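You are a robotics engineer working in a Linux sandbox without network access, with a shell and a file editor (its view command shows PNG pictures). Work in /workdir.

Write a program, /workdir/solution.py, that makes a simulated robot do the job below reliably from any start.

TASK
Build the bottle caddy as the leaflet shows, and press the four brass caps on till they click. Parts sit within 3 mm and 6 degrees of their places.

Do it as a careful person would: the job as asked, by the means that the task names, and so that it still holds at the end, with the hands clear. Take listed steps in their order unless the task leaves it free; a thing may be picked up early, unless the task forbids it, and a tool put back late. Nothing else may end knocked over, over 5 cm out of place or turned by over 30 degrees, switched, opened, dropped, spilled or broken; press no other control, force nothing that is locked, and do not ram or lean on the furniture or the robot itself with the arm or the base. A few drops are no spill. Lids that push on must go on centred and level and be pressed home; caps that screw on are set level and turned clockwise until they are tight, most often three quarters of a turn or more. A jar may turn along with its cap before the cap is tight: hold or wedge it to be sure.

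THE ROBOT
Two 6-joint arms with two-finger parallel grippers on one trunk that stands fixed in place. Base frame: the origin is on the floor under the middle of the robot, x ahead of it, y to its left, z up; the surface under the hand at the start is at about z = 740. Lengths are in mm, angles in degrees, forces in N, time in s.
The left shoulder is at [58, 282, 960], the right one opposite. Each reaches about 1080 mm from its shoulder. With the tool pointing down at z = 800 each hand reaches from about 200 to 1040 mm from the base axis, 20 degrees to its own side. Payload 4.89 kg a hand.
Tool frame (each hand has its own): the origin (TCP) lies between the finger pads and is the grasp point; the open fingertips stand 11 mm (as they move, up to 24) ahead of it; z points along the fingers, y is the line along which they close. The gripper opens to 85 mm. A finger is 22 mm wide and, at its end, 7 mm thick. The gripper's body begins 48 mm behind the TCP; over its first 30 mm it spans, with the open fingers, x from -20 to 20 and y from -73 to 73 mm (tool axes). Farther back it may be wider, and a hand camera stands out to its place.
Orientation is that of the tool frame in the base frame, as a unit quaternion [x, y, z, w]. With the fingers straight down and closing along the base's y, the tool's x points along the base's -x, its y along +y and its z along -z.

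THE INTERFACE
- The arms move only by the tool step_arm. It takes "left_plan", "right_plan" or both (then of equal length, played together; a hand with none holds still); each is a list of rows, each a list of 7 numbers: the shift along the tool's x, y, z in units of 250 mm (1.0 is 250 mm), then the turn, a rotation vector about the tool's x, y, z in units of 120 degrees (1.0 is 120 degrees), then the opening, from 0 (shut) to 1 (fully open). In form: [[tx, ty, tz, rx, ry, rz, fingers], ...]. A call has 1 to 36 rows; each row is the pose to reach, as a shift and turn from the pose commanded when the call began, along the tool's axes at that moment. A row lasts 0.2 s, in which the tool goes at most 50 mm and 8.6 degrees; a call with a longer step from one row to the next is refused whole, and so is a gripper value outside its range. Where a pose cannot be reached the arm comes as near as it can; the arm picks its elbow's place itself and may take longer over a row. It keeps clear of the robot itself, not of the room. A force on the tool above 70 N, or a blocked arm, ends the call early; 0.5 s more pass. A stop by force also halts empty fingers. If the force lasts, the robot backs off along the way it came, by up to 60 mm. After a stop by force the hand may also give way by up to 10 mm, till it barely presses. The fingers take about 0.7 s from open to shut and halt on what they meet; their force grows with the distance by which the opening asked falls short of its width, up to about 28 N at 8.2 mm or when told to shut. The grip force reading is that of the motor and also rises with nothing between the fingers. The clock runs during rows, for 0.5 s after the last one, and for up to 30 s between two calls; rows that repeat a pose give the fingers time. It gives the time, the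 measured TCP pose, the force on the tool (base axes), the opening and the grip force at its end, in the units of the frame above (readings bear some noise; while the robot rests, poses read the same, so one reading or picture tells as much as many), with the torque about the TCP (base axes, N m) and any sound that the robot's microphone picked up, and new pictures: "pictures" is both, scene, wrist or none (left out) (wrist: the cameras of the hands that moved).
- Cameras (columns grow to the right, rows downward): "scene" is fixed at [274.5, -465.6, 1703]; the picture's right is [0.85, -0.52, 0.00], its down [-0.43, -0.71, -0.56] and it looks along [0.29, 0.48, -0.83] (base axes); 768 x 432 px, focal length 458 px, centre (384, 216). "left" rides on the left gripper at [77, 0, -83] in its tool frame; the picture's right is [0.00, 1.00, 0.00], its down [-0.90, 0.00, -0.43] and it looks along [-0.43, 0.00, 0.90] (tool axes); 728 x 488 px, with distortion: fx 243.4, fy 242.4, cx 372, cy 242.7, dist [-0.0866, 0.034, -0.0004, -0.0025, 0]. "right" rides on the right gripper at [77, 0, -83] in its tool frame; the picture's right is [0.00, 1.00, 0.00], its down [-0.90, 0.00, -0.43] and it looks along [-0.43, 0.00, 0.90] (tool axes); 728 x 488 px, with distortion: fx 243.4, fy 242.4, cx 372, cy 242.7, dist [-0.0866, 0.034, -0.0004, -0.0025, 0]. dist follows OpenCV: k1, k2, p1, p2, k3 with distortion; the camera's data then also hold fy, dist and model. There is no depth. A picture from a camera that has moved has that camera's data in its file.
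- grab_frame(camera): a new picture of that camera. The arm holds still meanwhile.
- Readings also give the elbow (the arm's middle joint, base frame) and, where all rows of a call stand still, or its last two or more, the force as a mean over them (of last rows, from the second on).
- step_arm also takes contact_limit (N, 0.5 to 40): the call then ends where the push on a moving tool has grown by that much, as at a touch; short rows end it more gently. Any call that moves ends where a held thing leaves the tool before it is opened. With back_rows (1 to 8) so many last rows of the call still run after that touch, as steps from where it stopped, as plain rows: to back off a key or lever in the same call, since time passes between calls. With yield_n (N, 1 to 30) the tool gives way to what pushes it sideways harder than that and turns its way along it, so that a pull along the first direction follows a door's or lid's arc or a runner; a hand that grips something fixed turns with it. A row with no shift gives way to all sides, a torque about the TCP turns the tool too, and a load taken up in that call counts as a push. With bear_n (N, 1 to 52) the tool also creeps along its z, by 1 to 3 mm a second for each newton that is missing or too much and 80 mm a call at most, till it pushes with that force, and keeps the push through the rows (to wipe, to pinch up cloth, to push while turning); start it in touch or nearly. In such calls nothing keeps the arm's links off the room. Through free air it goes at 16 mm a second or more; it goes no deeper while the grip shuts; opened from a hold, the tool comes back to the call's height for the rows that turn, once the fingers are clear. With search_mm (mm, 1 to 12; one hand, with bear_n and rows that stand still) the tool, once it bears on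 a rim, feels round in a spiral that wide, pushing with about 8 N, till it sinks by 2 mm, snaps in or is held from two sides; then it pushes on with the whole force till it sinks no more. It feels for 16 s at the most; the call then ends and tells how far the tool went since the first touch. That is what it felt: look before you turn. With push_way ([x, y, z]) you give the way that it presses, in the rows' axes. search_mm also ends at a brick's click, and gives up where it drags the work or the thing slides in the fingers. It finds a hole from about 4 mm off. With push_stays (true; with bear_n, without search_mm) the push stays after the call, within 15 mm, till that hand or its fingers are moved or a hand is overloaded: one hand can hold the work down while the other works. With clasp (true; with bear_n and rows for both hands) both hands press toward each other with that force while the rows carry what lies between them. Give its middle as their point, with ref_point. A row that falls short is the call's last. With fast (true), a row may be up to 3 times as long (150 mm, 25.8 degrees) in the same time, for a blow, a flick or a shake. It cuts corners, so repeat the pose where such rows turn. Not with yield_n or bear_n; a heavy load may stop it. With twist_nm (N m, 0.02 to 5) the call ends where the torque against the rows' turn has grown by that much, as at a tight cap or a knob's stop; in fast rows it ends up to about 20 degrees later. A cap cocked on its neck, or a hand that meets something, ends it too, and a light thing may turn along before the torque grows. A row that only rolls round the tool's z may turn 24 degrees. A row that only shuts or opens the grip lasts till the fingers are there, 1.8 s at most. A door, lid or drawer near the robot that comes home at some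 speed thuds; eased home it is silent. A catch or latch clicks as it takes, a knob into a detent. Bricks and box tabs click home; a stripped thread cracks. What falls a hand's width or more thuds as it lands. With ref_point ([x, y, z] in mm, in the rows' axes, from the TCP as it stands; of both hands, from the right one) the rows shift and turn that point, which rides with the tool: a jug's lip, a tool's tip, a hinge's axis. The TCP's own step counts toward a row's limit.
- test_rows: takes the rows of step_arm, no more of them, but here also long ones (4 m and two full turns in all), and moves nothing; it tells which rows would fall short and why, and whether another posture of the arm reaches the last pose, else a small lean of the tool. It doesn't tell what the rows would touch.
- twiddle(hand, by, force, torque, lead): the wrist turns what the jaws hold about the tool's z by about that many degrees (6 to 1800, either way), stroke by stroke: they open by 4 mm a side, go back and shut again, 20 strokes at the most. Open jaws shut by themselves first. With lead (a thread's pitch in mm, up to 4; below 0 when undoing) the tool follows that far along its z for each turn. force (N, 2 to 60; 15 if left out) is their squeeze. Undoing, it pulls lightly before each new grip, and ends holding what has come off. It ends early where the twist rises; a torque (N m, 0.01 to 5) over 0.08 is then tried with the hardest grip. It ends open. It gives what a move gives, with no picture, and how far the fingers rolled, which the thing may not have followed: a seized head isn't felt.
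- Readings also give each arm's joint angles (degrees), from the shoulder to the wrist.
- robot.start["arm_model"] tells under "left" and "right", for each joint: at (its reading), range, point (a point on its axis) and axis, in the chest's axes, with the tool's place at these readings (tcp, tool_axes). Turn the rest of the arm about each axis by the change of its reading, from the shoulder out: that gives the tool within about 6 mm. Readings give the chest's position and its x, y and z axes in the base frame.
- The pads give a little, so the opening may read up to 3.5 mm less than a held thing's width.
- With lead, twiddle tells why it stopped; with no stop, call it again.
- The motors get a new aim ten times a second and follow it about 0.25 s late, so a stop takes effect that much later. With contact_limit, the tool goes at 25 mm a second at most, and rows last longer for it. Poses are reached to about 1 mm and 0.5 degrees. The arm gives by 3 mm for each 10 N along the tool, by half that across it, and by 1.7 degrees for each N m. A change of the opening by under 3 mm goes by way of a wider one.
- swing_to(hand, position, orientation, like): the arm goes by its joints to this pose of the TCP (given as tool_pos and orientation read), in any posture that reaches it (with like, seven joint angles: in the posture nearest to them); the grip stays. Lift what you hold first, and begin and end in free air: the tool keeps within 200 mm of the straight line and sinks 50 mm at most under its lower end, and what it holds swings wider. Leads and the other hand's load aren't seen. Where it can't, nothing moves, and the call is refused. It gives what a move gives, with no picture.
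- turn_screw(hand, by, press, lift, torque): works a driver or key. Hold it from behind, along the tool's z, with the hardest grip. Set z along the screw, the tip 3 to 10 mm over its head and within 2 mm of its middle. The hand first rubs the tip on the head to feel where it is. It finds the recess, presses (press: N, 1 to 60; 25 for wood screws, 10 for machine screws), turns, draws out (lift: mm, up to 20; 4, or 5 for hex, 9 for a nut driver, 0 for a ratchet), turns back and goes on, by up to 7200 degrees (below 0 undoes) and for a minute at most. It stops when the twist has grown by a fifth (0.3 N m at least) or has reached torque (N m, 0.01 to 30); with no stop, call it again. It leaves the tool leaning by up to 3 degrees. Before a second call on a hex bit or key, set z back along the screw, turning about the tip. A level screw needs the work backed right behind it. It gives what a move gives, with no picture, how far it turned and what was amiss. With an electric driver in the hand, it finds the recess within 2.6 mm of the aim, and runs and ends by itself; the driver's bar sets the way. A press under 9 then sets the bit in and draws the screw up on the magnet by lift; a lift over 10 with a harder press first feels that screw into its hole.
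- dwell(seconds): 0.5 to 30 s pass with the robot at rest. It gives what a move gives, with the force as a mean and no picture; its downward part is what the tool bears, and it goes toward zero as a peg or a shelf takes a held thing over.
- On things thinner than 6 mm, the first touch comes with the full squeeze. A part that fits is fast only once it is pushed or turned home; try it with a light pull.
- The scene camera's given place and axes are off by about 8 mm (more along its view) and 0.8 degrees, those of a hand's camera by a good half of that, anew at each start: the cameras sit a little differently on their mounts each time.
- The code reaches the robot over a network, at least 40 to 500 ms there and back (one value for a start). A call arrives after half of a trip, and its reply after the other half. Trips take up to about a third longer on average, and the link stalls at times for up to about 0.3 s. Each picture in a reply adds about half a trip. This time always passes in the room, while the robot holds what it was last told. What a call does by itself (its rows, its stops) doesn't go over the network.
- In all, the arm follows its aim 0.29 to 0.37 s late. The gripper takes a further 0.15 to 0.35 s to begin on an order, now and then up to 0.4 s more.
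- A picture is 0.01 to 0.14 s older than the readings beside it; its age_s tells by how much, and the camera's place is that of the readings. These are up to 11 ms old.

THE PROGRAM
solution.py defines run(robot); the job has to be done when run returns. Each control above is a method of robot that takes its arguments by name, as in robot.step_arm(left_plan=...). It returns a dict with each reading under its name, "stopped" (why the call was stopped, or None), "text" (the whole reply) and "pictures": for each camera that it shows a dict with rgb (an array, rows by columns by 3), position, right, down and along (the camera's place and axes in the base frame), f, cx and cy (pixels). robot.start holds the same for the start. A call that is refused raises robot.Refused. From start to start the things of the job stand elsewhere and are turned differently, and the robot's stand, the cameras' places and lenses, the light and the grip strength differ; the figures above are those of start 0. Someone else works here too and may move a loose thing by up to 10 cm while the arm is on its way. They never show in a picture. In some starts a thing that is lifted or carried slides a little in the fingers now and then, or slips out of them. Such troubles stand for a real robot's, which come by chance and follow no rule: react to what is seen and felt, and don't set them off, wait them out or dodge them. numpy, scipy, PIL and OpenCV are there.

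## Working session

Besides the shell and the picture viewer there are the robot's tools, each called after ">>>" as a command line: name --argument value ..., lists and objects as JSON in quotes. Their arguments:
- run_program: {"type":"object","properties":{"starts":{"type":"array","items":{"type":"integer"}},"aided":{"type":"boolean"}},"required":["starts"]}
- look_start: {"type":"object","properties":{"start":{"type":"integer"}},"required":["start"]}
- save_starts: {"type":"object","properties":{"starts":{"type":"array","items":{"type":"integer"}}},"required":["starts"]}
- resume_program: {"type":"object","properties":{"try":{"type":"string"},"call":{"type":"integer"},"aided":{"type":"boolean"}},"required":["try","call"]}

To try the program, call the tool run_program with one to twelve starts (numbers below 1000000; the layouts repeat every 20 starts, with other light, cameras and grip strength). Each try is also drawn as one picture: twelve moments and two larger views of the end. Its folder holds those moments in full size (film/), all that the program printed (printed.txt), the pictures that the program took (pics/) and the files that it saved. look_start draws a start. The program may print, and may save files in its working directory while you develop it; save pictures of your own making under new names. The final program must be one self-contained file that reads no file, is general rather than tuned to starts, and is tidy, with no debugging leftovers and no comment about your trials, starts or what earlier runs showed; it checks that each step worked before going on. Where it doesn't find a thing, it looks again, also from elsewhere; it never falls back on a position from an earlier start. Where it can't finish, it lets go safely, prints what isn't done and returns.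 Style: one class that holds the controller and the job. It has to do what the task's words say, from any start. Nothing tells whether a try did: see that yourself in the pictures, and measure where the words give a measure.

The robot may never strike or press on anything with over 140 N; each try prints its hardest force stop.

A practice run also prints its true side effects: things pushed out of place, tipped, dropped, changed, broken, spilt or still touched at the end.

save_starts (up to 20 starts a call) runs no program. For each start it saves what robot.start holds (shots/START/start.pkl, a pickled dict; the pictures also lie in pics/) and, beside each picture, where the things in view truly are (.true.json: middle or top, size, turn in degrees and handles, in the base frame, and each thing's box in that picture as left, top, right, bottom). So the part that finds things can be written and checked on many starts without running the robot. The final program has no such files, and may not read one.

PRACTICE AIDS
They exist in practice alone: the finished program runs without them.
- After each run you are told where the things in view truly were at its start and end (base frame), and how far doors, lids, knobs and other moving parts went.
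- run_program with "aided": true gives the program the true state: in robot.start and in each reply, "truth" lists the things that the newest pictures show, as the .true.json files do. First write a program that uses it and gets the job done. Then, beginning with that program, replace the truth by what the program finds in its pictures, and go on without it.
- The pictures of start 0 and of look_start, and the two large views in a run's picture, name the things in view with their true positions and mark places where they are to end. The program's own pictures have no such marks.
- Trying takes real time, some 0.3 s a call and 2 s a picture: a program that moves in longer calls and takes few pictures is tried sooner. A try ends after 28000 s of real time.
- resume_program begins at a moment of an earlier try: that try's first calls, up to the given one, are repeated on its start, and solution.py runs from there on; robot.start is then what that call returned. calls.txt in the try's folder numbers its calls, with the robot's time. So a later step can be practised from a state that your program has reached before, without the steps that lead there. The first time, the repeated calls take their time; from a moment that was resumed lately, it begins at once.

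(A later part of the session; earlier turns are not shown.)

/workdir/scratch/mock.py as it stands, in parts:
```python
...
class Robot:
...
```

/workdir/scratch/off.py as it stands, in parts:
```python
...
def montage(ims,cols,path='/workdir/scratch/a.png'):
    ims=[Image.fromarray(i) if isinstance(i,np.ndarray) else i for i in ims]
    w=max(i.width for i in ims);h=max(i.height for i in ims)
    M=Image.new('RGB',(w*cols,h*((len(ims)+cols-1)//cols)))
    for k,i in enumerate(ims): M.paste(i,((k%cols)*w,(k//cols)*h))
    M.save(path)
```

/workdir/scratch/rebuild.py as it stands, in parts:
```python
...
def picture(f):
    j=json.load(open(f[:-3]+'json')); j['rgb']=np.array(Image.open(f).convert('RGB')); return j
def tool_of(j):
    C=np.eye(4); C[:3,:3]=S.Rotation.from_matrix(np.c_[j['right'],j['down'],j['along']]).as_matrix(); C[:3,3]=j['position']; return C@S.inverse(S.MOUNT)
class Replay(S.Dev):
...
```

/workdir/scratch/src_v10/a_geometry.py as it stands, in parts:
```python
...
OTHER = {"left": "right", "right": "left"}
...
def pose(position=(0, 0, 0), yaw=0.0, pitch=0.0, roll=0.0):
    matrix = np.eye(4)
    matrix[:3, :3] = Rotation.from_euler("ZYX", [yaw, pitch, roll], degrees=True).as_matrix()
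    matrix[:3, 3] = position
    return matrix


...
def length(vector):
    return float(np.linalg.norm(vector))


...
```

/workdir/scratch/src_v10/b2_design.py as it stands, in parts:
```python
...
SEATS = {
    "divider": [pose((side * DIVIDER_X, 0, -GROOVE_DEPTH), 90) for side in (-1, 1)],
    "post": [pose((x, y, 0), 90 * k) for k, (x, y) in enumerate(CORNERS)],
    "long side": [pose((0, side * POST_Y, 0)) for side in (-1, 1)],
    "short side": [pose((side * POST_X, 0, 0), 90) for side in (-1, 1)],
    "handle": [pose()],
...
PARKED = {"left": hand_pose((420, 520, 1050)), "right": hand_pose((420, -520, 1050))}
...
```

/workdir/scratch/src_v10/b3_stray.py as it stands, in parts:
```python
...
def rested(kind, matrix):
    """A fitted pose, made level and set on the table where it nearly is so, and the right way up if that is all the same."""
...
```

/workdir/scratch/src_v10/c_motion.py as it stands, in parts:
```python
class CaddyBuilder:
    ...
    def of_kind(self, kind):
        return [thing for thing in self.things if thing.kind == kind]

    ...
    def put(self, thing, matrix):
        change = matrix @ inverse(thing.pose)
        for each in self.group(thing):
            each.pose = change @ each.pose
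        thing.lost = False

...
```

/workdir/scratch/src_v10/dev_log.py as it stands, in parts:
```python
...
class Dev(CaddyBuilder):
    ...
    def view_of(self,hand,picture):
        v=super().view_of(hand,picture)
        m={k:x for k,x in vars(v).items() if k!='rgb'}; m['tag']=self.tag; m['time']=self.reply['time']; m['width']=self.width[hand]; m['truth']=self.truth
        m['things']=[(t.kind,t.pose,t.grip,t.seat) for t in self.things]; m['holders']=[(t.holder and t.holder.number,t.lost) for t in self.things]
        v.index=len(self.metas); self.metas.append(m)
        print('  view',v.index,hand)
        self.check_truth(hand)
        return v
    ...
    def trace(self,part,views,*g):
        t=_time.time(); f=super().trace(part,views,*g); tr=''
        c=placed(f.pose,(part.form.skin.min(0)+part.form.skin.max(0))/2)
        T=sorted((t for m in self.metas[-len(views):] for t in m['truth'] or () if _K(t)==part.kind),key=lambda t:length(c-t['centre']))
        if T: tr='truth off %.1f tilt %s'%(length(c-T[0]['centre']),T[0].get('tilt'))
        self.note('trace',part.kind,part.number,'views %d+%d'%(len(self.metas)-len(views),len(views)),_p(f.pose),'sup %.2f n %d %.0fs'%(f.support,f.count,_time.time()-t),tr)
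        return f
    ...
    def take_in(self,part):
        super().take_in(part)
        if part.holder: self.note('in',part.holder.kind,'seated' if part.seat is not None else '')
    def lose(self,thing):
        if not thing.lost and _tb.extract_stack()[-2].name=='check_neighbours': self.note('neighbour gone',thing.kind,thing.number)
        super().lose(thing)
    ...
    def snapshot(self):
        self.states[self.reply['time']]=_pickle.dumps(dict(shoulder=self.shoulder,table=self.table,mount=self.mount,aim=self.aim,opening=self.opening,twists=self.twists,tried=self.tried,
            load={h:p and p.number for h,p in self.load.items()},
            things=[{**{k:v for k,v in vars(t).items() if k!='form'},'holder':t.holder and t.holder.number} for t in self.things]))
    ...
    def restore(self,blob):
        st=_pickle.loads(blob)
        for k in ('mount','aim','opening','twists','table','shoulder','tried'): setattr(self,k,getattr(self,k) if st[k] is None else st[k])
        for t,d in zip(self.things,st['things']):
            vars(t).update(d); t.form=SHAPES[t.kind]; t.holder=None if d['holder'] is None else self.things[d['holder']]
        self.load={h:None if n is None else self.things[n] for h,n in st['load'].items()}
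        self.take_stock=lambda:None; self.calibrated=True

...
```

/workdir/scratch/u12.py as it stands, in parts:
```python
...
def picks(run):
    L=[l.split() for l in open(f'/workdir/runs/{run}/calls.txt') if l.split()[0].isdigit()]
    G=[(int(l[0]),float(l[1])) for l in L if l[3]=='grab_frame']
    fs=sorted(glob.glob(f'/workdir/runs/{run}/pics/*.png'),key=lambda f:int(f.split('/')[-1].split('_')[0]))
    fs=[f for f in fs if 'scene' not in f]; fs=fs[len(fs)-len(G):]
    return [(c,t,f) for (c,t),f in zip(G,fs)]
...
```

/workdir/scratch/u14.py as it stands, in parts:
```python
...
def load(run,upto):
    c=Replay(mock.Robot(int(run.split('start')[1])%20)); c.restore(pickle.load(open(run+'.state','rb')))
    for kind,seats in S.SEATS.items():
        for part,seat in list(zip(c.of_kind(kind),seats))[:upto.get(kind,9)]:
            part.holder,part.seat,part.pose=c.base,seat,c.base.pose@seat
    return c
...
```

```bash
cd /workdir && cat scratch/rebuild.py; cat scratch/u12.py | head -30; sed -n 95,160p runs/022_start176/calls.txt | cut -c1-100 | tr '\n' ';'; ls runs/022_start176; ls runs/022_start176/pics | tail -70 | tr '\n' ' '
```

```text
# state of a run of the final build, from its pictures: rebuild.py RUN
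from u12 import *
import solution as S,io,contextlib
real=(S.fit,S.calibrate)
import mock
S.fit,S.calibrate=real
def picture(f):
    j=json.load(open(f[:-3]+'json')); j['rgb']=np.array(Image.open(f).convert('RGB')); return j
def tool_of(j):
    C=np.eye(4); C[:3,:3]=S.Rotation.from_matrix(np.c_[j['right'],j['down'],j['along']]).as_matrix(); C[:3,3]=j['position']; return C@S.inverse(S.MOUNT)
class Replay(S.Dev):
    def look(s,hand):
        f=s.files.pop(0); assert hand in f,(hand,f)
        j=picture(f); T=tool_of(j); d=S.length(T[:3,3]-s.aim[hand][:3,3])
        if d>15: print('!! far',f,d,file=sys.stderr)
        s.tool[hand]=T; return s.view_of(hand,j)
if __name__=='__main__':
    run=sys.argv[1]; c=Replay(mock.Robot(int(run.split('start')[1])%20)); c.files=[p[2] for p in picks(run)]
    out=io.StringIO()
    with contextlib.redirect_stdout(out): c.take_stock()
    print('\n'.join(l for l in out.getvalue().split('\n') if 'mount' in l or ('thing' in l and any(k in l for k in('cap','rail','base','stand')))))
    c.snapshot(); pickle.dump(list(c.states.values())[-1],open(run+'.state','wb'))
from off import *
def picks(run):
    L=[l.split() for l in open(f'/workdir/runs/{run}/calls.txt') if l.split()[0].isdigit()]
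    G=[(int(l[0]),float(l[1])) for l in L if l[3]=='grab_frame']
    fs=sorted(glob.glob(f'/workdir/runs/{run}/pics/*.png'),key=lambda f:int(f.split('/')[-1].split('_')[0]))
    fs=[f for f in fs if 'scene' not in f]; fs=fs[len(fs)-len(G):]
    return [(c,t,f) for (c,t),f in zip(G,fs)]
if __name__=='__main__':
    P=picks('019_start157')
    for c,t,f in P:
        if 1480<t<1800:
            j=json.load(open(f[:-3]+'json')); print(c,t,f.split('/')[-1],np.round(j['position']),np.round(j['along'],1))
95 218.8 s step_arm;96 222.5 s step_arm;97 222.7 s grab_frame;98 227.7 s step_arm;99 227.9 s grab_frame;100 231.0 s step_arm;101 233.4 s step_arm;102 235.1 s step_arm;103 236.9 s step_arm;104 241.6 s step_arm;105 246.7 s step_arm;106 249.0 s step_arm;107 249.2 s grab_frame;108 251.9 s step_arm;109 252.1 s grab_frame;110 254.9 s step_arm;111 255.1 s grab_frame;112 260.1 s step_arm;113 260.3 s grab_frame;114 264.1 s step_arm;115 269.3 s step_arm;116 269.4 s grab_frame;117 272.2 s step_arm;118 272.4 s grab_frame;119 275.2 s step_arm;120 275.4 s grab_frame;121 280.4 s step_arm;122 280.5 s grab_frame;123 306.2 s step_arm;124 311.4 s step_arm;125 311.6 s grab_frame;126 314.4 s step_arm;127 314.6 s grab_frame;128 317.3 s step_arm;129 317.5 s grab_frame;130 322.5 s step_arm;131 322.7 s grab_frame;132 327.1 s step_arm;133 332.2 s step_arm;134 332.4 s grab_frame;135 335.2 s step_arm;136 335.4 s grab_frame;137 338.2 s step_arm;138 338.4 s grab_frame;139 343.4 s step_arm;140 343.6 s grab_frame;141 367.1 s step_arm;142 371.4 s step_arm;143 371.6 s grab_frame;144 373.2 s step_arm;145 373.4 s grab_frame;146 374.9 s step_arm;147 376.2 s step_arm;148 378.1 s step_arm;149 379.4 s step_arm;150 381.7 s step_arm;151 383.4 s step_arm;152 385.6 s step_arm;153 390.0 s step_arm;154 390.2 s grab_frame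;155 390.5 s grab_frame;156 395.1 s step_arm;157 396.8 s step_arm;158 401.1 s step_arm;159 401.3 s grab_frame;160 401.6 s grab_frame;calls.txt
film
film.png
pics
printed.txt
solution.py
141_right.json 141_right.png 144_right.json 144_right.png 146_right.json 146_right.png 150_left.json 150_left.png 152_left.json 152_left.png 154_left.json 154_left.png 157_left.json 157_left.png 160_right.json 160_right.png 162_right.json 162_right.png 164_right.json 164_right.png 167_right.json 167_right.png 171_left.json 171_left.png 173_left.json 173_left.png 183_left.json 183_left.png 184_right.json 184_right.png 188_left.json 188_left.png 189_right.json 189_right.png 194_left.json 194_left.png 195_right.json 195_right.png 199_left.json 199_left.png 200_right.json 200_right.png 205_left.json 205_left.png 206_right.json 206_right.png 210_left.json 210_left.png 211_right.json 211_right.png 215_left.json 215_left.png 216_right.json 216_right.png 221_left.json 221_left.png 222_right.json 222_right.png 226_left.json 226_left.png 227_right.json 227_right.png 232_left.json 232_left.png 233_right.json 233_right.png 237_left.json 237_left.png 238_right.json 238_right.png 
```

```bash
cd /workdir && cat src/b2_design.py; cat scratch/mock.py
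```

```text
# ---------------------------------------------------------------- the leaflet's design

CORNERS = [(i * POST_X, j * POST_Y) for i, j in SQUARE]

# How the kit is packed.
BOARDS = ("divider", "divider", "short side", "short side", "long side", "long side", "handle")
STOCK = {"rack": [(kind, pose((37 * (k - 3), 0, 10), 90)) for k, kind in enumerate(BOARDS)],
         "stand": [("post", pose((60 * k - 90, 0, 20))) for k in range(4)]}

# The steps in their order, and where on the base the parts of each go.
SEATS = {
    "divider": [pose((side * DIVIDER_X, 0, -GROOVE_DEPTH), 90) for side in (-1, 1)],
    "post": [pose((x, y, 0), 90 * k) for k, (x, y) in enumerate(CORNERS)],
    "long side": [pose((0, side * POST_Y, 0)) for side in (-1, 1)],
    "short side": [pose((side * POST_X, 0, 0), 90) for side in (-1, 1)],
    "handle": [pose()],
    "long rail": [pose((0, side * POST_Y, POST_HEIGHT)) for side in (-1, 1)],
    "short rail": [pose((side * POST_X, 0, POST_HEIGHT), 90) for side in (-1, 1)],
    "cap": [pose((x, y, POST_HEIGHT + RAIL_HEIGHT)) for x, y in CORNERS],
}


def grasp_of(matrix, thickness, cost):
    """The hand's pose in a part's frame, what lies between the pads there, and how poor a hold that is."""
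    return SimpleNamespace(pose=matrix, thickness=thickness, cost=cost)


def handling(thickness, place, heights, entry, zones, store=None, turns=(0, 180), symmetry=(0, 180)):
    """How a kind of part is held and fitted.

    It is taken to its seat by the usual grasps: from above, at some heights and at a place along it, from
    its middle toward the camera. entry is the height over the seat at which it meets its hole, groove or
    pin. It can be gripped and stored in each of the turns, and fits its seat in each turn of its symmetry.
    zones are the blocks of it, as a pose and a size, that can be pinched along their y in other ways.
    """
    grasps = [grasp_of(pose(yaw=turn) @ hand_pose((-place, 0, height)), thickness, 0.3 * (height - min(heights)))
              for turn in turns for height in heights]
    return SimpleNamespace(thickness=thickness, grasps=grasps, entry=entry, zones=zones, store=store,
                           turns=[pose(yaw=turn) for turn in turns], symmetry=[pose(yaw=turn) for turn in symmetry])


def zone(height, long, thick, high):
    """A block with its middle at a height, for pinches across its thickness and, if the jaws span it, its height."""
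    return [(pose((0, 0, height), roll=roll), size) for roll, size in ((0, (long, thick, high)), (90, (long, high, thick)))
            if size[1] < 80]


AROUND = range(0, 360, 30)
HANDLING = {
    "divider": handling(6, 0, (63, 73), GROOVE_DEPTH, zone(38.5, 152, 6, 77), "rack"),
    "post": handling(24, 0, [76], TENON, [(pose((0, 0, 45), yaw), (24, 24, 90)) for yaw in (0, 90)], "stand",
                     turns=(0, 90, 180, 270), symmetry=[0]),
    "long side": handling(6, 3, [75], POST_HEIGHT, zone(44.5, 220, 6, 89), "rack"),
    "short side": handling(6, 0, [75], POST_HEIGHT, zone(44.5, 146, 6, 89), "rack"),
    "handle": handling(9, 0, [166], 89, zone(44.5, 226, 9, 89) + zone(120, 150, 9, 60)[:1] + zone(188.5, 100, 9, 23), "rack"),
    "long rail": handling(24, 15, [25.5], DOWEL_TOP - POST_HEIGHT, zone(8, 209, 24, 16)),
    "short rail": handling(24, 32, [25.5], DOWEL_TOP - POST_HEIGHT - 8, zone(8, 135, 24, 16)),
    "cap": handling(20, 0, [26], DOWEL_TOP - POST_HEIGHT - RAIL_HEIGHT,
                    [(pose((0, 0, 4), yaw), (10, 20, 13)) for yaw in range(0, 180, 15)]
                    + [(pose((0, 0, CAP_HEIGHT / 2), roll=90), (10, CAP_HEIGHT, 10))], turns=AROUND, symmetry=AROUND),
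}
STORE_DEPTH = {"rack": 21.0, "stand": TENON, None: 0.0}

# How a part may stand in a place: a divider leans in its groove; a post is turned, or stands on the rim of its hole.
LEANS = [pose(roll=lean) for lean in (0, -6, 6, -12, 12)]
POSTURES = {"divider": LEANS, "post": [pose((0, 0, height)) @ turn for height in (0, TENON) for turn in HANDLING["post"].turns]}

# How a part may be put down, the best first. A side is the same upside down.
# A cap that is gripped aslant is let go just above the table.
UPSIDE_DOWN = pose((0, 0, 89), pitch=180)
STANCES = {"long side": [pose(), UPSIDE_DOWN], "short side": [pose(), UPSIDE_DOWN], "cap": [pose(), pose((0, 0, 7))]}
CAP_ON_SIDE, CAP_ON_HEAD = pose((0, 0, CAP_RADIUS + 2), pitch=90), pose((0, 0, CAP_HEIGHT), pitch=180)
MOST_TILT = 62.0
PAD = np.array(list(product(np.arange(-10, 11, 2), [0], np.arange(-35, 0, 2))), float)


def pinches(kind, *stances):
    """The grasps of a kind of part that suit some stances, each its pose and the level it rests on; the best first."""
    form, found = SHAPES[kind], {}
    weight = 6e-6 * ConvexHull(form.corners).volume
    for frame, (long, thickness, high) in HANDLING[kind].zones:
        spots = [np.linspace(12 - size / 2, size / 2 - 12, int(size / 22)) if size > 48 else [0] if size > 12 else [-6, 0, 6]
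                 for size in (long, high)]
        fingertips = box(11, thickness / 2 + 14, (0, 0))
        for pitch in range(0, 360, 15):
            tilts = np.array([tilt_of(matrix @ frame @ pose(pitch=pitch) @ DOWN) for matrix, _ in stances])
            for x, z, depth in product(*spots, (18, 4)) if tilts.max() < MOST_TILT else ():
                tip = frame @ backed(pose((x, 0, z), pitch=pitch), -depth)
                sunk = [floor + 1.5 - placed(matrix @ tip, fingertips)[:, 2].min() for matrix, floor in stances]
                tip = backed(tip, max(0, *(sunk / np.cos(np.radians(tilts)))))
                pad = placed(inverse(frame) @ tip, PAD)
                pad = placed(frame, pad[(np.abs(pad[:, 0]) < long / 2) & (np.abs(pad[:, 2]) < high / 2)])
                tool = backed(tip, finger_tip(thickness))
                if len(pad) > 8 and gap(placed(inverse(tool), form.skin), gripper_shape(opening_for(thickness)).solids) > 2:
                    cost = ((50 + 0.6 * weight * length(pad.mean(0) - form.middle)) / np.sqrt(len(pad))
                            + 180 / max(8, depth_of(form, tool)) + (tilts ** 2).sum() / 900)
                    found[tuple((tool * (10, 10, 10, 1)).round().flat)] = [grasp_of(tool @ pose(yaw=yaw), thickness, cost) for yaw in (0, 180)]
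    return sorted(sum(found.values(), []), key=lambda each: each.cost)


def opening_for(thickness, slack=14):
    return min(85, round(thickness + slack))


def can_meet(first, second):
    """Whether two hands can hold a part by two grasps, about at right angles, each while the other comes or goes."""
    if not -0.45 < first.pose[:3, 2] @ second.pose[:3, 2] < 0.54:
        return False
    return all(gap(placed(inverse(still.pose) @ backed(moving.pose, distance), gripper_shape(opening_for(moving.thickness)).skin),
                   gripper_shape(round(still.thickness)).solids, 6) >= 6
               for distance, (still, moving) in product((0, 25, 50), ((first, second), (second, first))))


def meeting_frame(left, right):
    """The frame midway between two hands in which both point down alike, each from its own side."""
    matrix = pose((left[:3, 3] + right[:3, 3]) / 2)
    y, z = unit(right[:3, 2] - left[:3, 2]), unit(-right[:3, 2] - left[:3, 2])
    matrix[:3, :3] = np.c_[np.cross(y, z), y, z]
    return matrix


def cheapest(choices):
    return min((choice for choice in choices if choice.cost < np.inf), key=lambda choice: choice.cost, default=None)


AWKWARD = 12.0
ARM_RADIUS = 72.0
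PARKED = {"left": hand_pose((420, 520, 1050)), "right": hand_pose((420, -520, 1050))}
SURVEY = {"left": [(520, 130), (720, 340), (560, 640), (450, 400)],
          "right": [(720, -380), (720, -90), (440, -90), (440, -380)]}
MEETINGS = [pose((480, y, z), yaw) for z in (1020, 1080, 1140) for y in (0, -150, 150) for yaw in (0, -30, 30)]
WORK_AREA = ((250, 1050), (-620, 660))
SEARCH = [np.array(spot) for spot in product((430, 700), (-380, -130, 120, 370))]

# A thing is gone, seen, or surely found where so much of its edges shows.
GONE, SEEN, SURE = 0.3, 0.45, 0.6
from off import *
import solution as S,time,io,contextlib
from scipy.spatial.transform import Rotation as R
class Robot:
    class Refused(Exception): pass
    def __init__(s,n):
        s.start=pickle.load(open(f'/workdir/shots/{n}/start.pkl','rb')); s.r=dict(s.start); s.t=0; s.n=n
        s.T={}
        for h in S.HANDS:
            s.T[h]=S.pose(s.r[h+'_tool_pos']); s.T[h][:3,:3]=R.from_quat(s.r[h+'_orientation']).as_matrix()
        s.thick={'left':0,'right':0}
    def step_arm(s,pictures=None,**k):
        for h in S.HANDS:
            if h+'_plan' in k:
                rows=np.array(k[h+'_plan']); prev=np.eye(4); assert 1<=len(rows)<=36
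                for row in rows:
                    n=S.nudge(np.r_[row[:3]*250,row[3:6]*120]); d=S.offset(prev,n); prev=n
                    assert S.length(d[:3])<=50 and S.length(d[3:])<=8.6,d
                s.T[h]=s.T[h]@n; s.t+=0.2*len(rows)+0.8
                s.r[h+'_tool_pos']=s.T[h][:3,3].copy(); s.r[h+'_orientation']=R.from_matrix(s.T[h][:3,:3]).as_quat()
                s.r[h+'_gripper_width']=max(rows[-1,6]*85,s.thick[h]); assert 0<=rows[-1,6]<=1
        s.r['time']=round(s.t,1); s.r['stopped']=None
        return dict(s.r)
    def grab_frame(s,camera):
        C=s.T[camera]@S.MOUNT; p=dict(s.start['pictures'][camera]); p.update(right=C[:3,0],down=C[:3,1],along=C[:3,2]); s.t+=0.3
        return {'pictures':{camera:p}}
S.fit=lambda views,form,guess,spread,*a,**k: SimpleNamespace(pose=guess,count=100,support=1.0)
S.calibrate=lambda views,base,o: (print('NCAL',len(views)),SimpleNamespace(mount=S.MOUNT,pose=base,supports=[1]))[1]
class M(S.Dev):
    def sightings(s,thing,views,area):
        T=truth(s.robot.n); k=thing.kind; x,y,_=[t for t in T if 'handle' in t['name']][0]['centre']
        if k=='rack': return [S.pose((x,y-111,740),90)]
        if k=='stand': return [S.pose((x,y-617,740))]
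        if k=='leaflet': return [S.pose((x+245,y-532,740))]
        if k!='cap': return [S._P(t) for t in T if S._K(t)==k]
        rnd=np.random.default_rng(SEED); out=[]
        while len(out)<4:
            p=S.pose((rnd.uniform(330,760),rnd.uniform(-480,60),740))
            if S.gap(S.placed(p,thing.form.skin),s.obstacles()+[b for q in out for b in S.bodies_of(thing.form,q)],60)>25: out.append(p)
        return out
    def turn_posts(s,v):
        for p in s.of_kind('post'): p.pose=p.pose@S.pose(yaw=90)
    def take_hold(s,hold):
        s.robot.thick[hold.hand]=hold.grasp.thickness; return super().take_hold(hold)
    def release(s,hand,opening):
        super().release(hand,opening); s.robot.thick[hand]=0
    def locate(s,part):
        part.lost=False; s.take_in(part)
    def insert(s,hand,goal,*a,**k):
        s.move(hand,goal@S.inverse(s.load[hand].grip)); s.clicked=True
SEED=1
if __name__=='__main__':
  for n in map(int,sys.argv[1:]):
    SEED=n; r=Robot(n%20);c=M(r);c.log=[];t=time.time();out=io.StringIO()
    with contextlib.redirect_stdout(out): c.build(); c.finish()
    txt=out.getvalue()
    L=[' '.join(l.split()[2:]) for l in txt.split('\n') if l.startswith('!!')]
    open(f'mock{n}.txt','w').write(txt)
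    print(n,'%.0fs cpu'%(time.time()-t),'sim %.0f'%r.t,len(c.metas),txt.strip().split('\n')[-1][:8],txt.count('route'),L,flush=True)
```

```bash
cd /workdir && cat src/dev_log.py | head -160; ls scratch; cat scratch/off.py; cd scratch; python3 - <<'E'
from u12 import *
for c,t,f in picks('022_start176'):
    if t>195 and t<420:
        j=json.load(open(f[:-3]+'json')); print(c,t,f.split('/')[-1],np.round(j['position']),np.round(j['along'],2))
E
```

```text
import pickle as _pickle, time as _time, traceback as _tb
def _K(t): return {'corner post':'post','slotted divider':'divider','handle board':'handle','caddy base':'base','post cap':'cap'}.get(t['name'],t['name'])
def _P(t): return pose((*t['centre'][:2],t['foot_top_z'][0]+(13 if 'post' in t['name'] else 20 if 'base' in t['name'] else 0)),t['yaw'])
def _f(a,n=1): return '['+' '.join('%.*f'%(n,x) for x in np.ravel(a))+']'
def _p(m): return '%s yaw %.0f tilt %.0f'%(_f(m[:3,3],0),yaw_of(m),tilt_of(m))
def _h(h): return '%s %s z%s t%d o%d c%.1f'%(h.hand,_f(h.grasp.pose[:3,3],0),_f(h.grasp.pose[:3,2],1),h.grasp.thickness,getattr(h,'opening',0),h.cost)
class Dev(CaddyBuilder):
    def __init__(self, robot):
        self.metas=[]; self.tag=''; self.truth=None; self.goal=None; self.states={}; self.troubles=0; self.marks=[]
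        np.set_printoptions(precision=2,suppress=True,linewidth=200)
        super().__init__(robot)
    def add(self,*a):
        t=super().add(*a); t.number=len(self.things)-1; return t
    def note(self,*a):
        print('!!',self.reply['time'],self.tag,*a)
    def look(self,hand):
        r=self.robot.grab_frame(camera=hand); self.truth=r.get('truth')
        if r.get('heard'): self.note('heard in look',r['heard'])
        return self.view_of(hand,r['pictures'][hand])
    def view_of(self,hand,picture):
        v=super().view_of(hand,picture)
        m={k:x for k,x in vars(v).items() if k!='rgb'}; m['tag']=self.tag; m['time']=self.reply['time']; m['width']=self.width[hand]; m['truth']=self.truth
        m['things']=[(t.kind,t.pose,t.grip,t.seat) for t in self.things]; m['holders']=[(t.holder and t.holder.number,t.lost) for t in self.things]
        v.index=len(self.metas); self.metas.append(m)
        print('  view',v.index,hand)
        self.check_truth(hand)
        return v
    def read(self,reply):
        if reply['time']>2900 or self.troubles>12: raise SystemExit('watchdog')
        if reply.get('heard') and reply['heard']!='snap': self.note('heard',reply['heard'],reply['time'])
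        if reply['stopped'] and 'as much as was asked' not in reply['stopped']: self.note('stopped',reply['stopped'][:90],_f(reply['left_tool_pos'],0),_f(reply['right_tool_pos'],0),reply['left_gripper_width'],reply['right_gripper_width'])
        super().read(reply)
    def play(self,hand,poses,opening=None,**o):
        r=super().play(hand,poses,opening,**o)
        extra={k:v for k,v in self.reply.items() if not k.startswith(('left','right','chest','stopped')) and k not in('text','pictures','truth','time','stopped','arm_model')}
        rel=''
        if self.goal is not None and self.load[hand]: rel='rel '+_f(offset(self.goal,self.load[hand].pose),1)
        print('   ',hand[0],self.reply['time'],len(poses),_f(self.tool[hand][:3,3]),'yaw %.1f'%yaw_of(self.tool[hand]@DOWN),'d',_f(self.tool[hand][:3,3]-poses[-1][:3,3]),'F',_f(self.force[hand]),'w',self.width[hand],rel,('CONTACT' if r and 'as much as was asked' in r else r) or '',extra or '',o.get('contact_limit',''))
        if r=='the pose was not reached': self.note('not reached',hand,_f(self.tool[hand][:3,3]-poses[-1][:3,3]),_f(self.force[hand]),_p(poses[-1]@DOWN),self.reply.get('text','')[:150].replace('\n',' '))
        return r
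    def route(self,hand,target):
        t=_time.time();r=super().route(hand,target)
        if r is None or _time.time()-t>3: print('  route',hand,_f(target[:3,3]),r and len(r),'%.1fs'%(_time.time()-t))
        return r
    def park(self,hand):
        sw=self.robot.swing_to if hasattr(self.robot,'swing_to') else None
        if _tb.extract_stack()[-2].name=='go': self.note('no way at first',hand,_p(self.aim[hand]@DOWN))
        super().park(hand)
        if length(offset(self.aim[hand],PARKED[hand]))>1e-6 and self.aim[hand] is self.tool[hand]: self.note('SWUNG',hand,_p(self.aim[hand]@DOWN))
    def sightings(self,thing,views,area):
        r=super().sightings(thing,views,area)
        print('  sightings',thing.kind,[_f((*m[:2,3],yaw_of(m)),0) for m in r]); return r
    def survey(self,shift=(0,0)):
        if self.metas: self.note('survey',shift)
        return super().survey(shift)
    def measure(self,thing,views,spread,point=(0,0,0),**k):
        b=thing.pose;f=super().measure(thing,views,spread,point,**k)
        print('  measure',thing.kind,thing.number,'d',_f(offset(b@pose(point),f.pose@pose(point))),'n %d sup %.2f'%(f.count,f.support),'' if f.seen else 'UNSEEN',
              'vs seat '+_f(offset(self.base.pose@thing.seat@pose(point),f.pose@pose(point))) if thing.seat is not None else '')
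        return f
    def measure_grip(self,views,part,tool,widen,slide,turn=0):
        f=super().measure_grip(views,part,tool,widen,slide,turn)
        print('  grip',widen,slide,turn,'d',_f(offset(np.eye(4),inverse(tool)@f.pose@inverse(part.grip))),'n %d sup %.2f'%(f.count,f.support))
        return f
    def update_grip(self,hand,*a,**k):
        b=self.load[hand].grip; super().update_grip(hand,*a,**k)
        d=offset(np.eye(4),self.load[hand].grip@inverse(b))[[0,2,4]]
        if np.abs(d).max()>3: self.note('slid',_f(d))
        self.check_truth(hand,'after update')
    def check_truth(self,hand,tag=''):
        L=self.load[hand]
        if L and self.truth:
            c=placed(L.pose,(L.form.skin.min(0)+L.form.skin.max(0))/2)
            T=sorted((t for t in self.truth if _K(t)==L.kind),key=lambda t:length(c-t['centre']))
            if T and length(c-T[0]['centre'])<35: print('     truth of load in tool axes',_f(self.tool[hand][:3,:3].T@(T[0]['centre']-c)),'tilt',T[0].get('tilt'),'own tilt %.1f'%tilt_of(L.pose),tag)
    def post_watcher(self,hand,*a):
        r=super().post_watcher(hand,*a)
        if not r: self.note('no watcher')
        return r
    def insert(self,hand,goal,*a,**k):
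        self.goal=goal; print('  INSERT',self.load[hand].kind); t=self.reply['time']
        try: super().insert(hand,goal,*a,**k)
        finally: self.goal=None
        print('  INSERTED %.0f'%(self.reply['time']-t))
    def slide_in(self,hand,goal,*a):
        super().slide_in(hand,goal,*a)
        if self.height_over(hand,goal)>3 and not self.clicked: self.note('stuck at %.1f'%self.height_over(hand,goal))
    def plan_relay(self,part,holds,seat=None):
        t=_time.time(); p=super().plan_relay(part,holds,seat)
        self.note('relay',part.kind,'early' if seat is None else '','limit %.0f'%getattr(self,'limit',0),'%.0fs'%(_time.time()-t),*(['NO PLAN'] if p is None else [_h(p.hold),'to',_p(p.goal),'c%.1f'%p.cost]+(['GIVER',_h(p.giver)] if p.giver else [])))
        return p
    def shove(self,part):
        self.snapshot(); t=_time.time(); r=super().shove(part); self.note('SHOVE',part.kind,r,'%.0fs'%(_time.time()-t)); return r
    def trace(self,part,views,*g):
        t=_time.time(); f=super().trace(part,views,*g); tr=''
        c=placed(f.pose,(part.form.skin.min(0)+part.form.skin.max(0))/2)
        T=sorted((t for m in self.metas[-len(views):] for t in m['truth'] or () if _K(t)==part.kind),key=lambda t:length(c-t['centre']))
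        if T: tr='truth off %.1f tilt %s'%(length(c-T[0]['centre']),T[0].get('tilt'))
        self.note('trace',part.kind,part.number,'views %d+%d'%(len(self.metas)-len(views),len(views)),_p(f.pose),'sup %.2f n %d %.0fs'%(f.support,f.count,_time.time()-t),tr)
        return f
    def has_risen(self,part,views):
        r=super().has_risen(part,views)
        if r: self.note('RISEN',part.number,_p(part.pose))
        return r
    def take_in(self,part):
        super().take_in(part)
        if part.holder: self.note('in',part.holder.kind,'seated' if part.seat is not None else '')
    def lose(self,thing):
        if not thing.lost and _tb.extract_stack()[-2].name=='check_neighbours': self.note('neighbour gone',thing.kind,thing.number)
        super().lose(thing)
    def close_on(self,hand,tool,hover):
        if _tb.extract_stack()[-2].name=='straighten': self.note('STRAIGHTEN')
        return super().close_on(hand,tool,hover)
    def calibrate_camera(self,hand):
        self.tag='cal'; r=super().calibrate_camera(hand)
        print('mount',hand,_f(offset(MOUNT,self.mount[hand]),2),'base',_f(self.base.pose[:3,3],2),yaw_of(self.base.pose)); return r
    def take_stock(self):
        self.tag='survey'; super().take_stock()
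        for t in self.things: print('  thing',t.number,t.kind,_f((*t.pose[:3,3],yaw_of(t.pose))))
    def snapshot(self):
        self.states[self.reply['time']]=_pickle.dumps(dict(shoulder=self.shoulder,table=self.table,mount=self.mount,aim=self.aim,opening=self.opening,twists=self.twists,tried=self.tried,
            load={h:p and p.number for h,p in self.load.items()},
            things=[{**{k:v for k,v in vars(t).items() if k!='form'},'holder':t.holder and t.holder.number} for t in self.things]))
    def relay(self,part,seat=None,limit=np.inf):
        self.snapshot(); self.limit=limit; return super().relay(part,seat,limit)
    def install(self,kind,seat):
        if globals().get('STOP_AT')==kind: raise SystemExit
        self.tag=kind; print('== INSTALL',kind,_f(seat[:3,3],0),'t',self.reply['time'])
        return super().install(kind,seat)
    def advance(self):
        self.snapshot()
        try: super().advance()
        except (RuntimeError,self.robot.Refused) as e: self.note('TROUBLE',e); self.troubles+=1; raise
        except LookupError as e: self.note('GIVE UP',e,_tb.format_exc() if type(e) is not LookupError else ''); raise
    def save(self):
        _pickle.dump(self.metas,open('metas.pkl','wb')); _pickle.dump(self.states,open('states.pkl','wb'))
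        print('='*1500)
    def restore(self,blob):
        st=_pickle.loads(blob)
        for k in ('mount','aim','opening','twists','table','shoulder','tried'): setattr(self,k,getattr(self,k) if st[k] is None else st[k])
        for t,d in zip(self.things,st['things']):
            vars(t).update(d); t.form=SHAPES[t.kind]; t.holder=None if d['holder'] is None else self.things[d['holder']]
        self.load={h:None if n is None else self.things[n] for h,n in st['load'].items()}
        self.take_stock=lambda:None; self.calibrated=True

def run(robot):
    if 'STATE' in globals():
        import base64,zlib
        robot.start=dict(robot.start); robot.start.update(robot.dwell(seconds=0.5)); robot.start.setdefault('arm_model',{h:{'point':[[60,s*420,0]]} for h,s in (('left',1),('right',-1))})
    c=Dev(robot)
    if 'STATE' in globals(): c.restore(zlib.decompress(base64.b64decode(STATE)))
    try: globals().get('HOOK',lambda c:0)(c); c.build(); c.finish()
    except SystemExit: print('!! WATCHDOG')
    except Exception: print('!!',_tb.format_exc())
    finally: c.save()
019_start154.state
019_start157.state
154b.state
157_690.state
157_749.state
a.png
b.png
c.png
cam.py
drops.py
e1.py
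e2.py
e3.py
e4.py
e5.py
e6.py
e7.py
ed.py
exp1.py
final_v10.py
final_v9.py
fit0.py
fit1.py
fit2.py
leaf.png
lib0.py
log.sh
m1.txt
m2.txt
m_scene_0.png
m_scene_1.png
m_scene_2.png
m_scene_3.png
meas.py
mock.py
mock0.txt
mock1.txt
mock10.txt
mock11.txt
mock12.txt
mock13.txt
mock14.txt
mock15.txt
mock16.txt
mock17.txt
mock18.txt
mock19.txt
mock2.py
mock2.txt
mock3.py
mock3.txt
mock4.txt
mock5.txt
mock6.txt
mock7.txt
mock8.txt
mock9.txt
mockall.sh
mockd0.txt
mockd1.txt
mockd10.txt
mockd11.txt
mockd12.txt
mockd13.txt
mockd14.txt
mockd15.txt
mockd16.txt
mockd17.txt
mockd18.txt
mockd19.txt
mockd2.txt
mockd20.txt
mockd21.txt
mockd22.txt
mockd23.txt
mockd24.txt
mockd25.txt
mockd26.txt
mockd27.txt
mockd29.txt
mockd3.txt
mockd30.txt
mockd31.txt
mockd33.txt
mockd34.txt
mockd35.txt
mockd4.txt
mockd5.txt
mockd6.txt
mockd7.txt
mockd8.txt
mockd9.txt
mont.py
notes.py
notes.sh
o0.txt
o1.txt
o2.txt
o3.txt
o4.txt
off.py
rebuild.py
resume.py
src_v1
src_v10
src_v2
src_v3
src_v4
src_v5
src_v6
src_v7
src_v8
src_v9
stats.py
t1.py
t10.py
t11.py
t12.py
t13.py
t14.py
t15.py
t16.py
t17.py
t18.py
t19.py
t2.py
t20.py
t21.py
t22.py
t23.py
t24.py
t3.py
t30.py
t31.py
t32.py
t33.py
t34.py
t35.py
t35.sh
t36.py
t37.py
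t38.py
t4.py
t40.py
t41.py
t42.py
t43.py
t44.py
t5.py
t6.py
t7.py
t8.py
t9.py
traced0.pkl
traced1.pkl
u1.py
u10.py
u11.py
u12.py
u13.py
u14.py
u15.py
u16.py
u2.py
u3.py
u4.py
u5.py
u6.py
u7.py
u8.py
u9.py
import sys,glob,pickle,json,re,importlib
sys.path.insert(0,'/workdir')
import numpy as np,cv2
from PIL import Image,ImageDraw
from types import SimpleNamespace
np.set_printoptions(precision=2,suppress=True,linewidth=200)
def views(run):
    run='/workdir/runs/'+run
    M=pickle.load(open(run+'/metas.pkl','rb'))
    files={h:sorted(glob.glob(f'{run}/pics/*_{h}.png'),key=lambda f:int(f.split('/')[-1].split('_')[0])) for h in('left','right')}
    out=[]
    class V(SimpleNamespace):
        def __getattr__(s,k):
            if k=='rgb': s.rgb=np.array(Image.open(s.file).convert('RGB')); return s.rgb
            raise AttributeError(k)
    k={'left':0,'right':0}
    cnt={h:sum(m['hand']==h for m in M) for h in k}
    for h in k: k[h]=len(files[h])-cnt[h]
    for i,m in enumerate(M):
        v=V(**m);v.index=i;v.file=files[m['hand']][k[m['hand']]];k[m['hand']]+=1;out.append(v)
    return out
def truth(start):
    T=json.load(open(f'/workdir/shots/{start%20}/pics/000_scene.true.json'))['things']; return T
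def overlay(S,view,items,others=(),scale=1,crop=None):
    im=Image.fromarray(view.rgb)
    crop=crop or (0,0,728,488)
    im=im.crop(crop);im=im.resize((int(im.width*scale),int(im.height*scale)),Image.BICUBIC);d=ImageDraw.Draw(im)
    for k,(form,T) in enumerate(items):
        e=S.visible_edges(view,form,T,others)
        for u,v in (e.pixels-crop[:2]+0.5)*scale: d.rectangle([u-.5,v-.5,u+.4,v+.4],fill=[(0,255,0),(255,0,255),(0,255,255),(255,0,0)][k%4])
    return im
def montage(ims,cols,path='/workdir/scratch/a.png'):
    ims=[Image.fromarray(i) if isinstance(i,np.ndarray) else i for i in ims]
    w=max(i.width for i in ims);h=max(i.height for i in ims)
    M=Image.new('RGB',(w*cols,h*((len(ims)+cols-1)//cols)))
    for k,i in enumerate(ims): M.paste(i,((k%cols)*w,(k//cols)*h))
    M.save(path)
85 200.6 103_right.png [ 536. -257.  928.] [ 0.    0.96 -0.28]
88 207.8 107_left.png [ 534.  162. 1022.] [ 0.44  0.   -0.9 ]
90 209.9 109_left.png [532. 231. 966.] [ 0.44  0.   -0.9 ]
97 222.7 117_left.png [459.  37. 985.] [ 0.44  0.01 -0.9 ]
99 227.9 119_right.png [ 537. -332.  926.] [-0.    0.96 -0.28]
107 249.2 129_left.png [ 677.  102. 1070.] [-0.47 -0.33 -0.82]
109 252.1 131_left.png [ 538.  223. 1070.] [ 0.   -0.66 -0.75]
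111 255.1 133_left.png [ 397.  102. 1072.] [ 0.47 -0.33 -0.82]
113 260.3 136_left.png [ 536.  -35. 1070.] [ 0.    0.23 -0.97]
116 269.4 139_right.png [ 677.  -96. 1068.] [-0.47  0.33 -0.82]
118 272.4 141_right.png [ 536. -216. 1068.] [-0.    0.67 -0.74]
120 275.4 144_right.png [ 398.  -96. 1068.] [ 0.47  0.33 -0.82]
122 280.5 146_right.png [ 536.   40. 1070.] [-0.   -0.22 -0.98]
125 311.6 150_left.png [624.   4. 952.] [-0.47 -0.33 -0.82]
127 314.6 152_left.png [537.  83. 952.] [ 0.   -0.66 -0.75]
129 317.5 154_left.png [450.   8. 953.] [ 0.47 -0.33 -0.82]
131 322.7 157_left.png [538. -81. 953.] [ 0.    0.23 -0.97]
134 332.4 160_right.png [ 624. -120.  950.] [-0.47  0.33 -0.82]
136 335.4 162_right.png [ 537. -196.  952.] [-0.    0.66 -0.75]
138 338.4 164_right.png [ 449. -118.  951.] [ 0.47  0.33 -0.82]
140 343.6 167_right.png [537. -33. 951.] [ 0.   -0.22 -0.98]
143 371.6 171_left.png [501. -56. 957.] [ 0.43  0.01 -0.9 ]
145 373.4 173_left.png [500. -56. 900.] [ 0.43  0.01 -0.9 ]
154 390.2 183_left.png [ 424.   70. 1077.] [ 0.43 -0.64 -0.64]
155 390.5 184_right.png [ 463. -298. 1227.] [ 0.    0.86 -0.51]
159 401.3 188_left.png [ 424.   70. 1076.] [ 0.43 -0.64 -0.64]
160 401.6 189_right.png [ 463. -298. 1226.] [ 0.    0.86 -0.51]
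164 412.4 194_left.png [ 424.   70. 1076.] [ 0.43 -0.64 -0.64]
165 412.7 195_right.png [ 462. -297. 1225.] [ 0.    0.86 -0.51]
```

```bash
cd /workdir && export OMP_NUM_THREADS=1 && sh build.sh dev_log.py && cd scratch && python3 rebuild.py 022_start176 && cat > u17.py <<'E'
from rebuild import *
run='022_start176'
c=Replay(mock.Robot(16)); c.restore(pickle.load(open(run+'.state','rb')))
P=picks(run)
d=c.of_kind('divider')
seat=min(S.SEATS['divider'],key=lambda s:S.length((c.base.pose@s)[:2,3]-(536,50)))
d[0].pose,d[0].holder,d[0].seat=c.base.pose@seat,c.base,seat
c.lose(d[1]); d[1].pose=S.pose((536,-30,850))
def V(a,b):
    out=[]
    for k,t,f in P:
        if a<=k<=b:
            h='left' if 'left' in f else 'right'; j=picture(f); c.tool[h]=tool_of(j); c.tool[S.OTHER[h]]=S.PARKED[S.OTHER[h]]; out.append(c.view_of(h,j))
    return out
out=io.StringIO()
f=c.trace(d[1],V(107,122)); f=c.trace(d[1],V(125,140),f.pose); c.put(d[1],S.rested('divider',f.pose)); c.take_in(d[1])
print(d[1].pose,f.support)
for h in S.HANDS: c.aim[h]=S.PARKED[h]
c.snapshot(); pickle.dump(list(c.states.values())[-1],open('176.state','wb'))
E
python3 u17.py | grep -v view; cat u16.py | head -40
```

```text
mount right [-2.66 -1.47 -2.59 -0.50 0.41 -0.02] base [536.94 4.55 758.74] 90.86604698194525
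mount left [-0.54 5.28 9.64 0.43 -0.43 0.27] base [537.10 5.23 759.54] 90.7734451932971
  thing 1 base [537.1 5.2 759.5 90.8]
  thing 3 stand [610.6 -200.0 740.0 0.2]
  thing 15 long rail [613.3 -379.8 740.0 -3.9]
  thing 16 long rail [608.1 -445.0 740.0 -7.8]
  thing 17 short rail [581.0 -315.9 740.0 -9.6]
  thing 18 short rail [599.5 -253.0 740.0 4.4]
  thing 19 cap [586.6 -524.0 740.0 -0.0]
  thing 20 cap [513.2 -548.5 740.0 0.0]
  thing 21 cap [423.6 -493.3 740.0 0.0]
  thing 22 cap [407.3 -248.7 740.0 -0.1]
[[  1.     0.     0.02 537.22]
 [  0.02   0.    -1.   -18.08]
 [ -0.     1.    -0.   761.72]
 [  0.     0.     0.     1.  ]] 0.7989887239547895
from u14 import *
c=Replay(mock.Robot(17)); c.restore(pickle.load(open('157_749.state','rb'))); b=c.of_kind('cap')[3]
G=S.pinches("cap",(S.CAP_ON_SIDE,2),(S.pose((0,0,7)),0)); print(len(G))
for g in G[:14]: print(g.pose[:3,3],g.pose[:3,2],g.thickness,round(g.cost,1))
for yaw in range(0,360,30):
    T=S.pose((435,-25,740),yaw)@S.CAP_ON_SIDE
    print(yaw,[(h.hand[0],round(h.cost-h.grasp.cost)) for h in c.holds(b,T,G[:12])][:10])
```

```bash
cd /workdir/scratch && python3 - <<'E'
from off import *
R='/workdir/runs/022_start176/pics/'
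montage([Image.open(R+f) for f in ('183_left.png','184_right.png')],2)
E
cat mock3.py | head -60
```

```text
import re
src=open('mock2.py').read().replace('''        L=list(super().plans_to_shove(part)); s.last=S.cheapest(L); return L''','''        points,middle=S.placed(part.pose,part.form.skin),S.placed(part.pose,part.form.middle); others=s.obstacles(part); G=S.pinches(part.kind,(part.pose,740))
        L=list(super().plans_to_shove(part))
        ahead=np.angle(complex(*part.pose[:2,np.abs(part.pose[2,:3]).argmin()]),deg=True)
        print(part.kind,middle,len(G),file=sys.stderr)
        for h in ahead+np.arange(0,360,90):
            way=S.pose(yaw=h)[:3,0]; row=[]
            for d in (40,80,120,160):
                g=min(S.gap(points+a*way,others) for a in range(10,d+1,10))
                row.append('g%.0f t%d h%d p%d'%(g,S.encloses(s.table,np.r_[(middle+d*way)[:2],741]),any(s.holds(part,S.shifted(part.pose,d*way),G[:120])),sum(p.cost<1e9 for p in L if p.distance==d and p.way@way>.9)))
            x=middle+(((points-middle)@way).min()-20)*way
            print('  ',round(h),row,'start gap %.0f'%S.gap(np.array([[*x[:2],745]]),others),file=sys.stderr)
        raise SystemExit''')
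exec(src)
```

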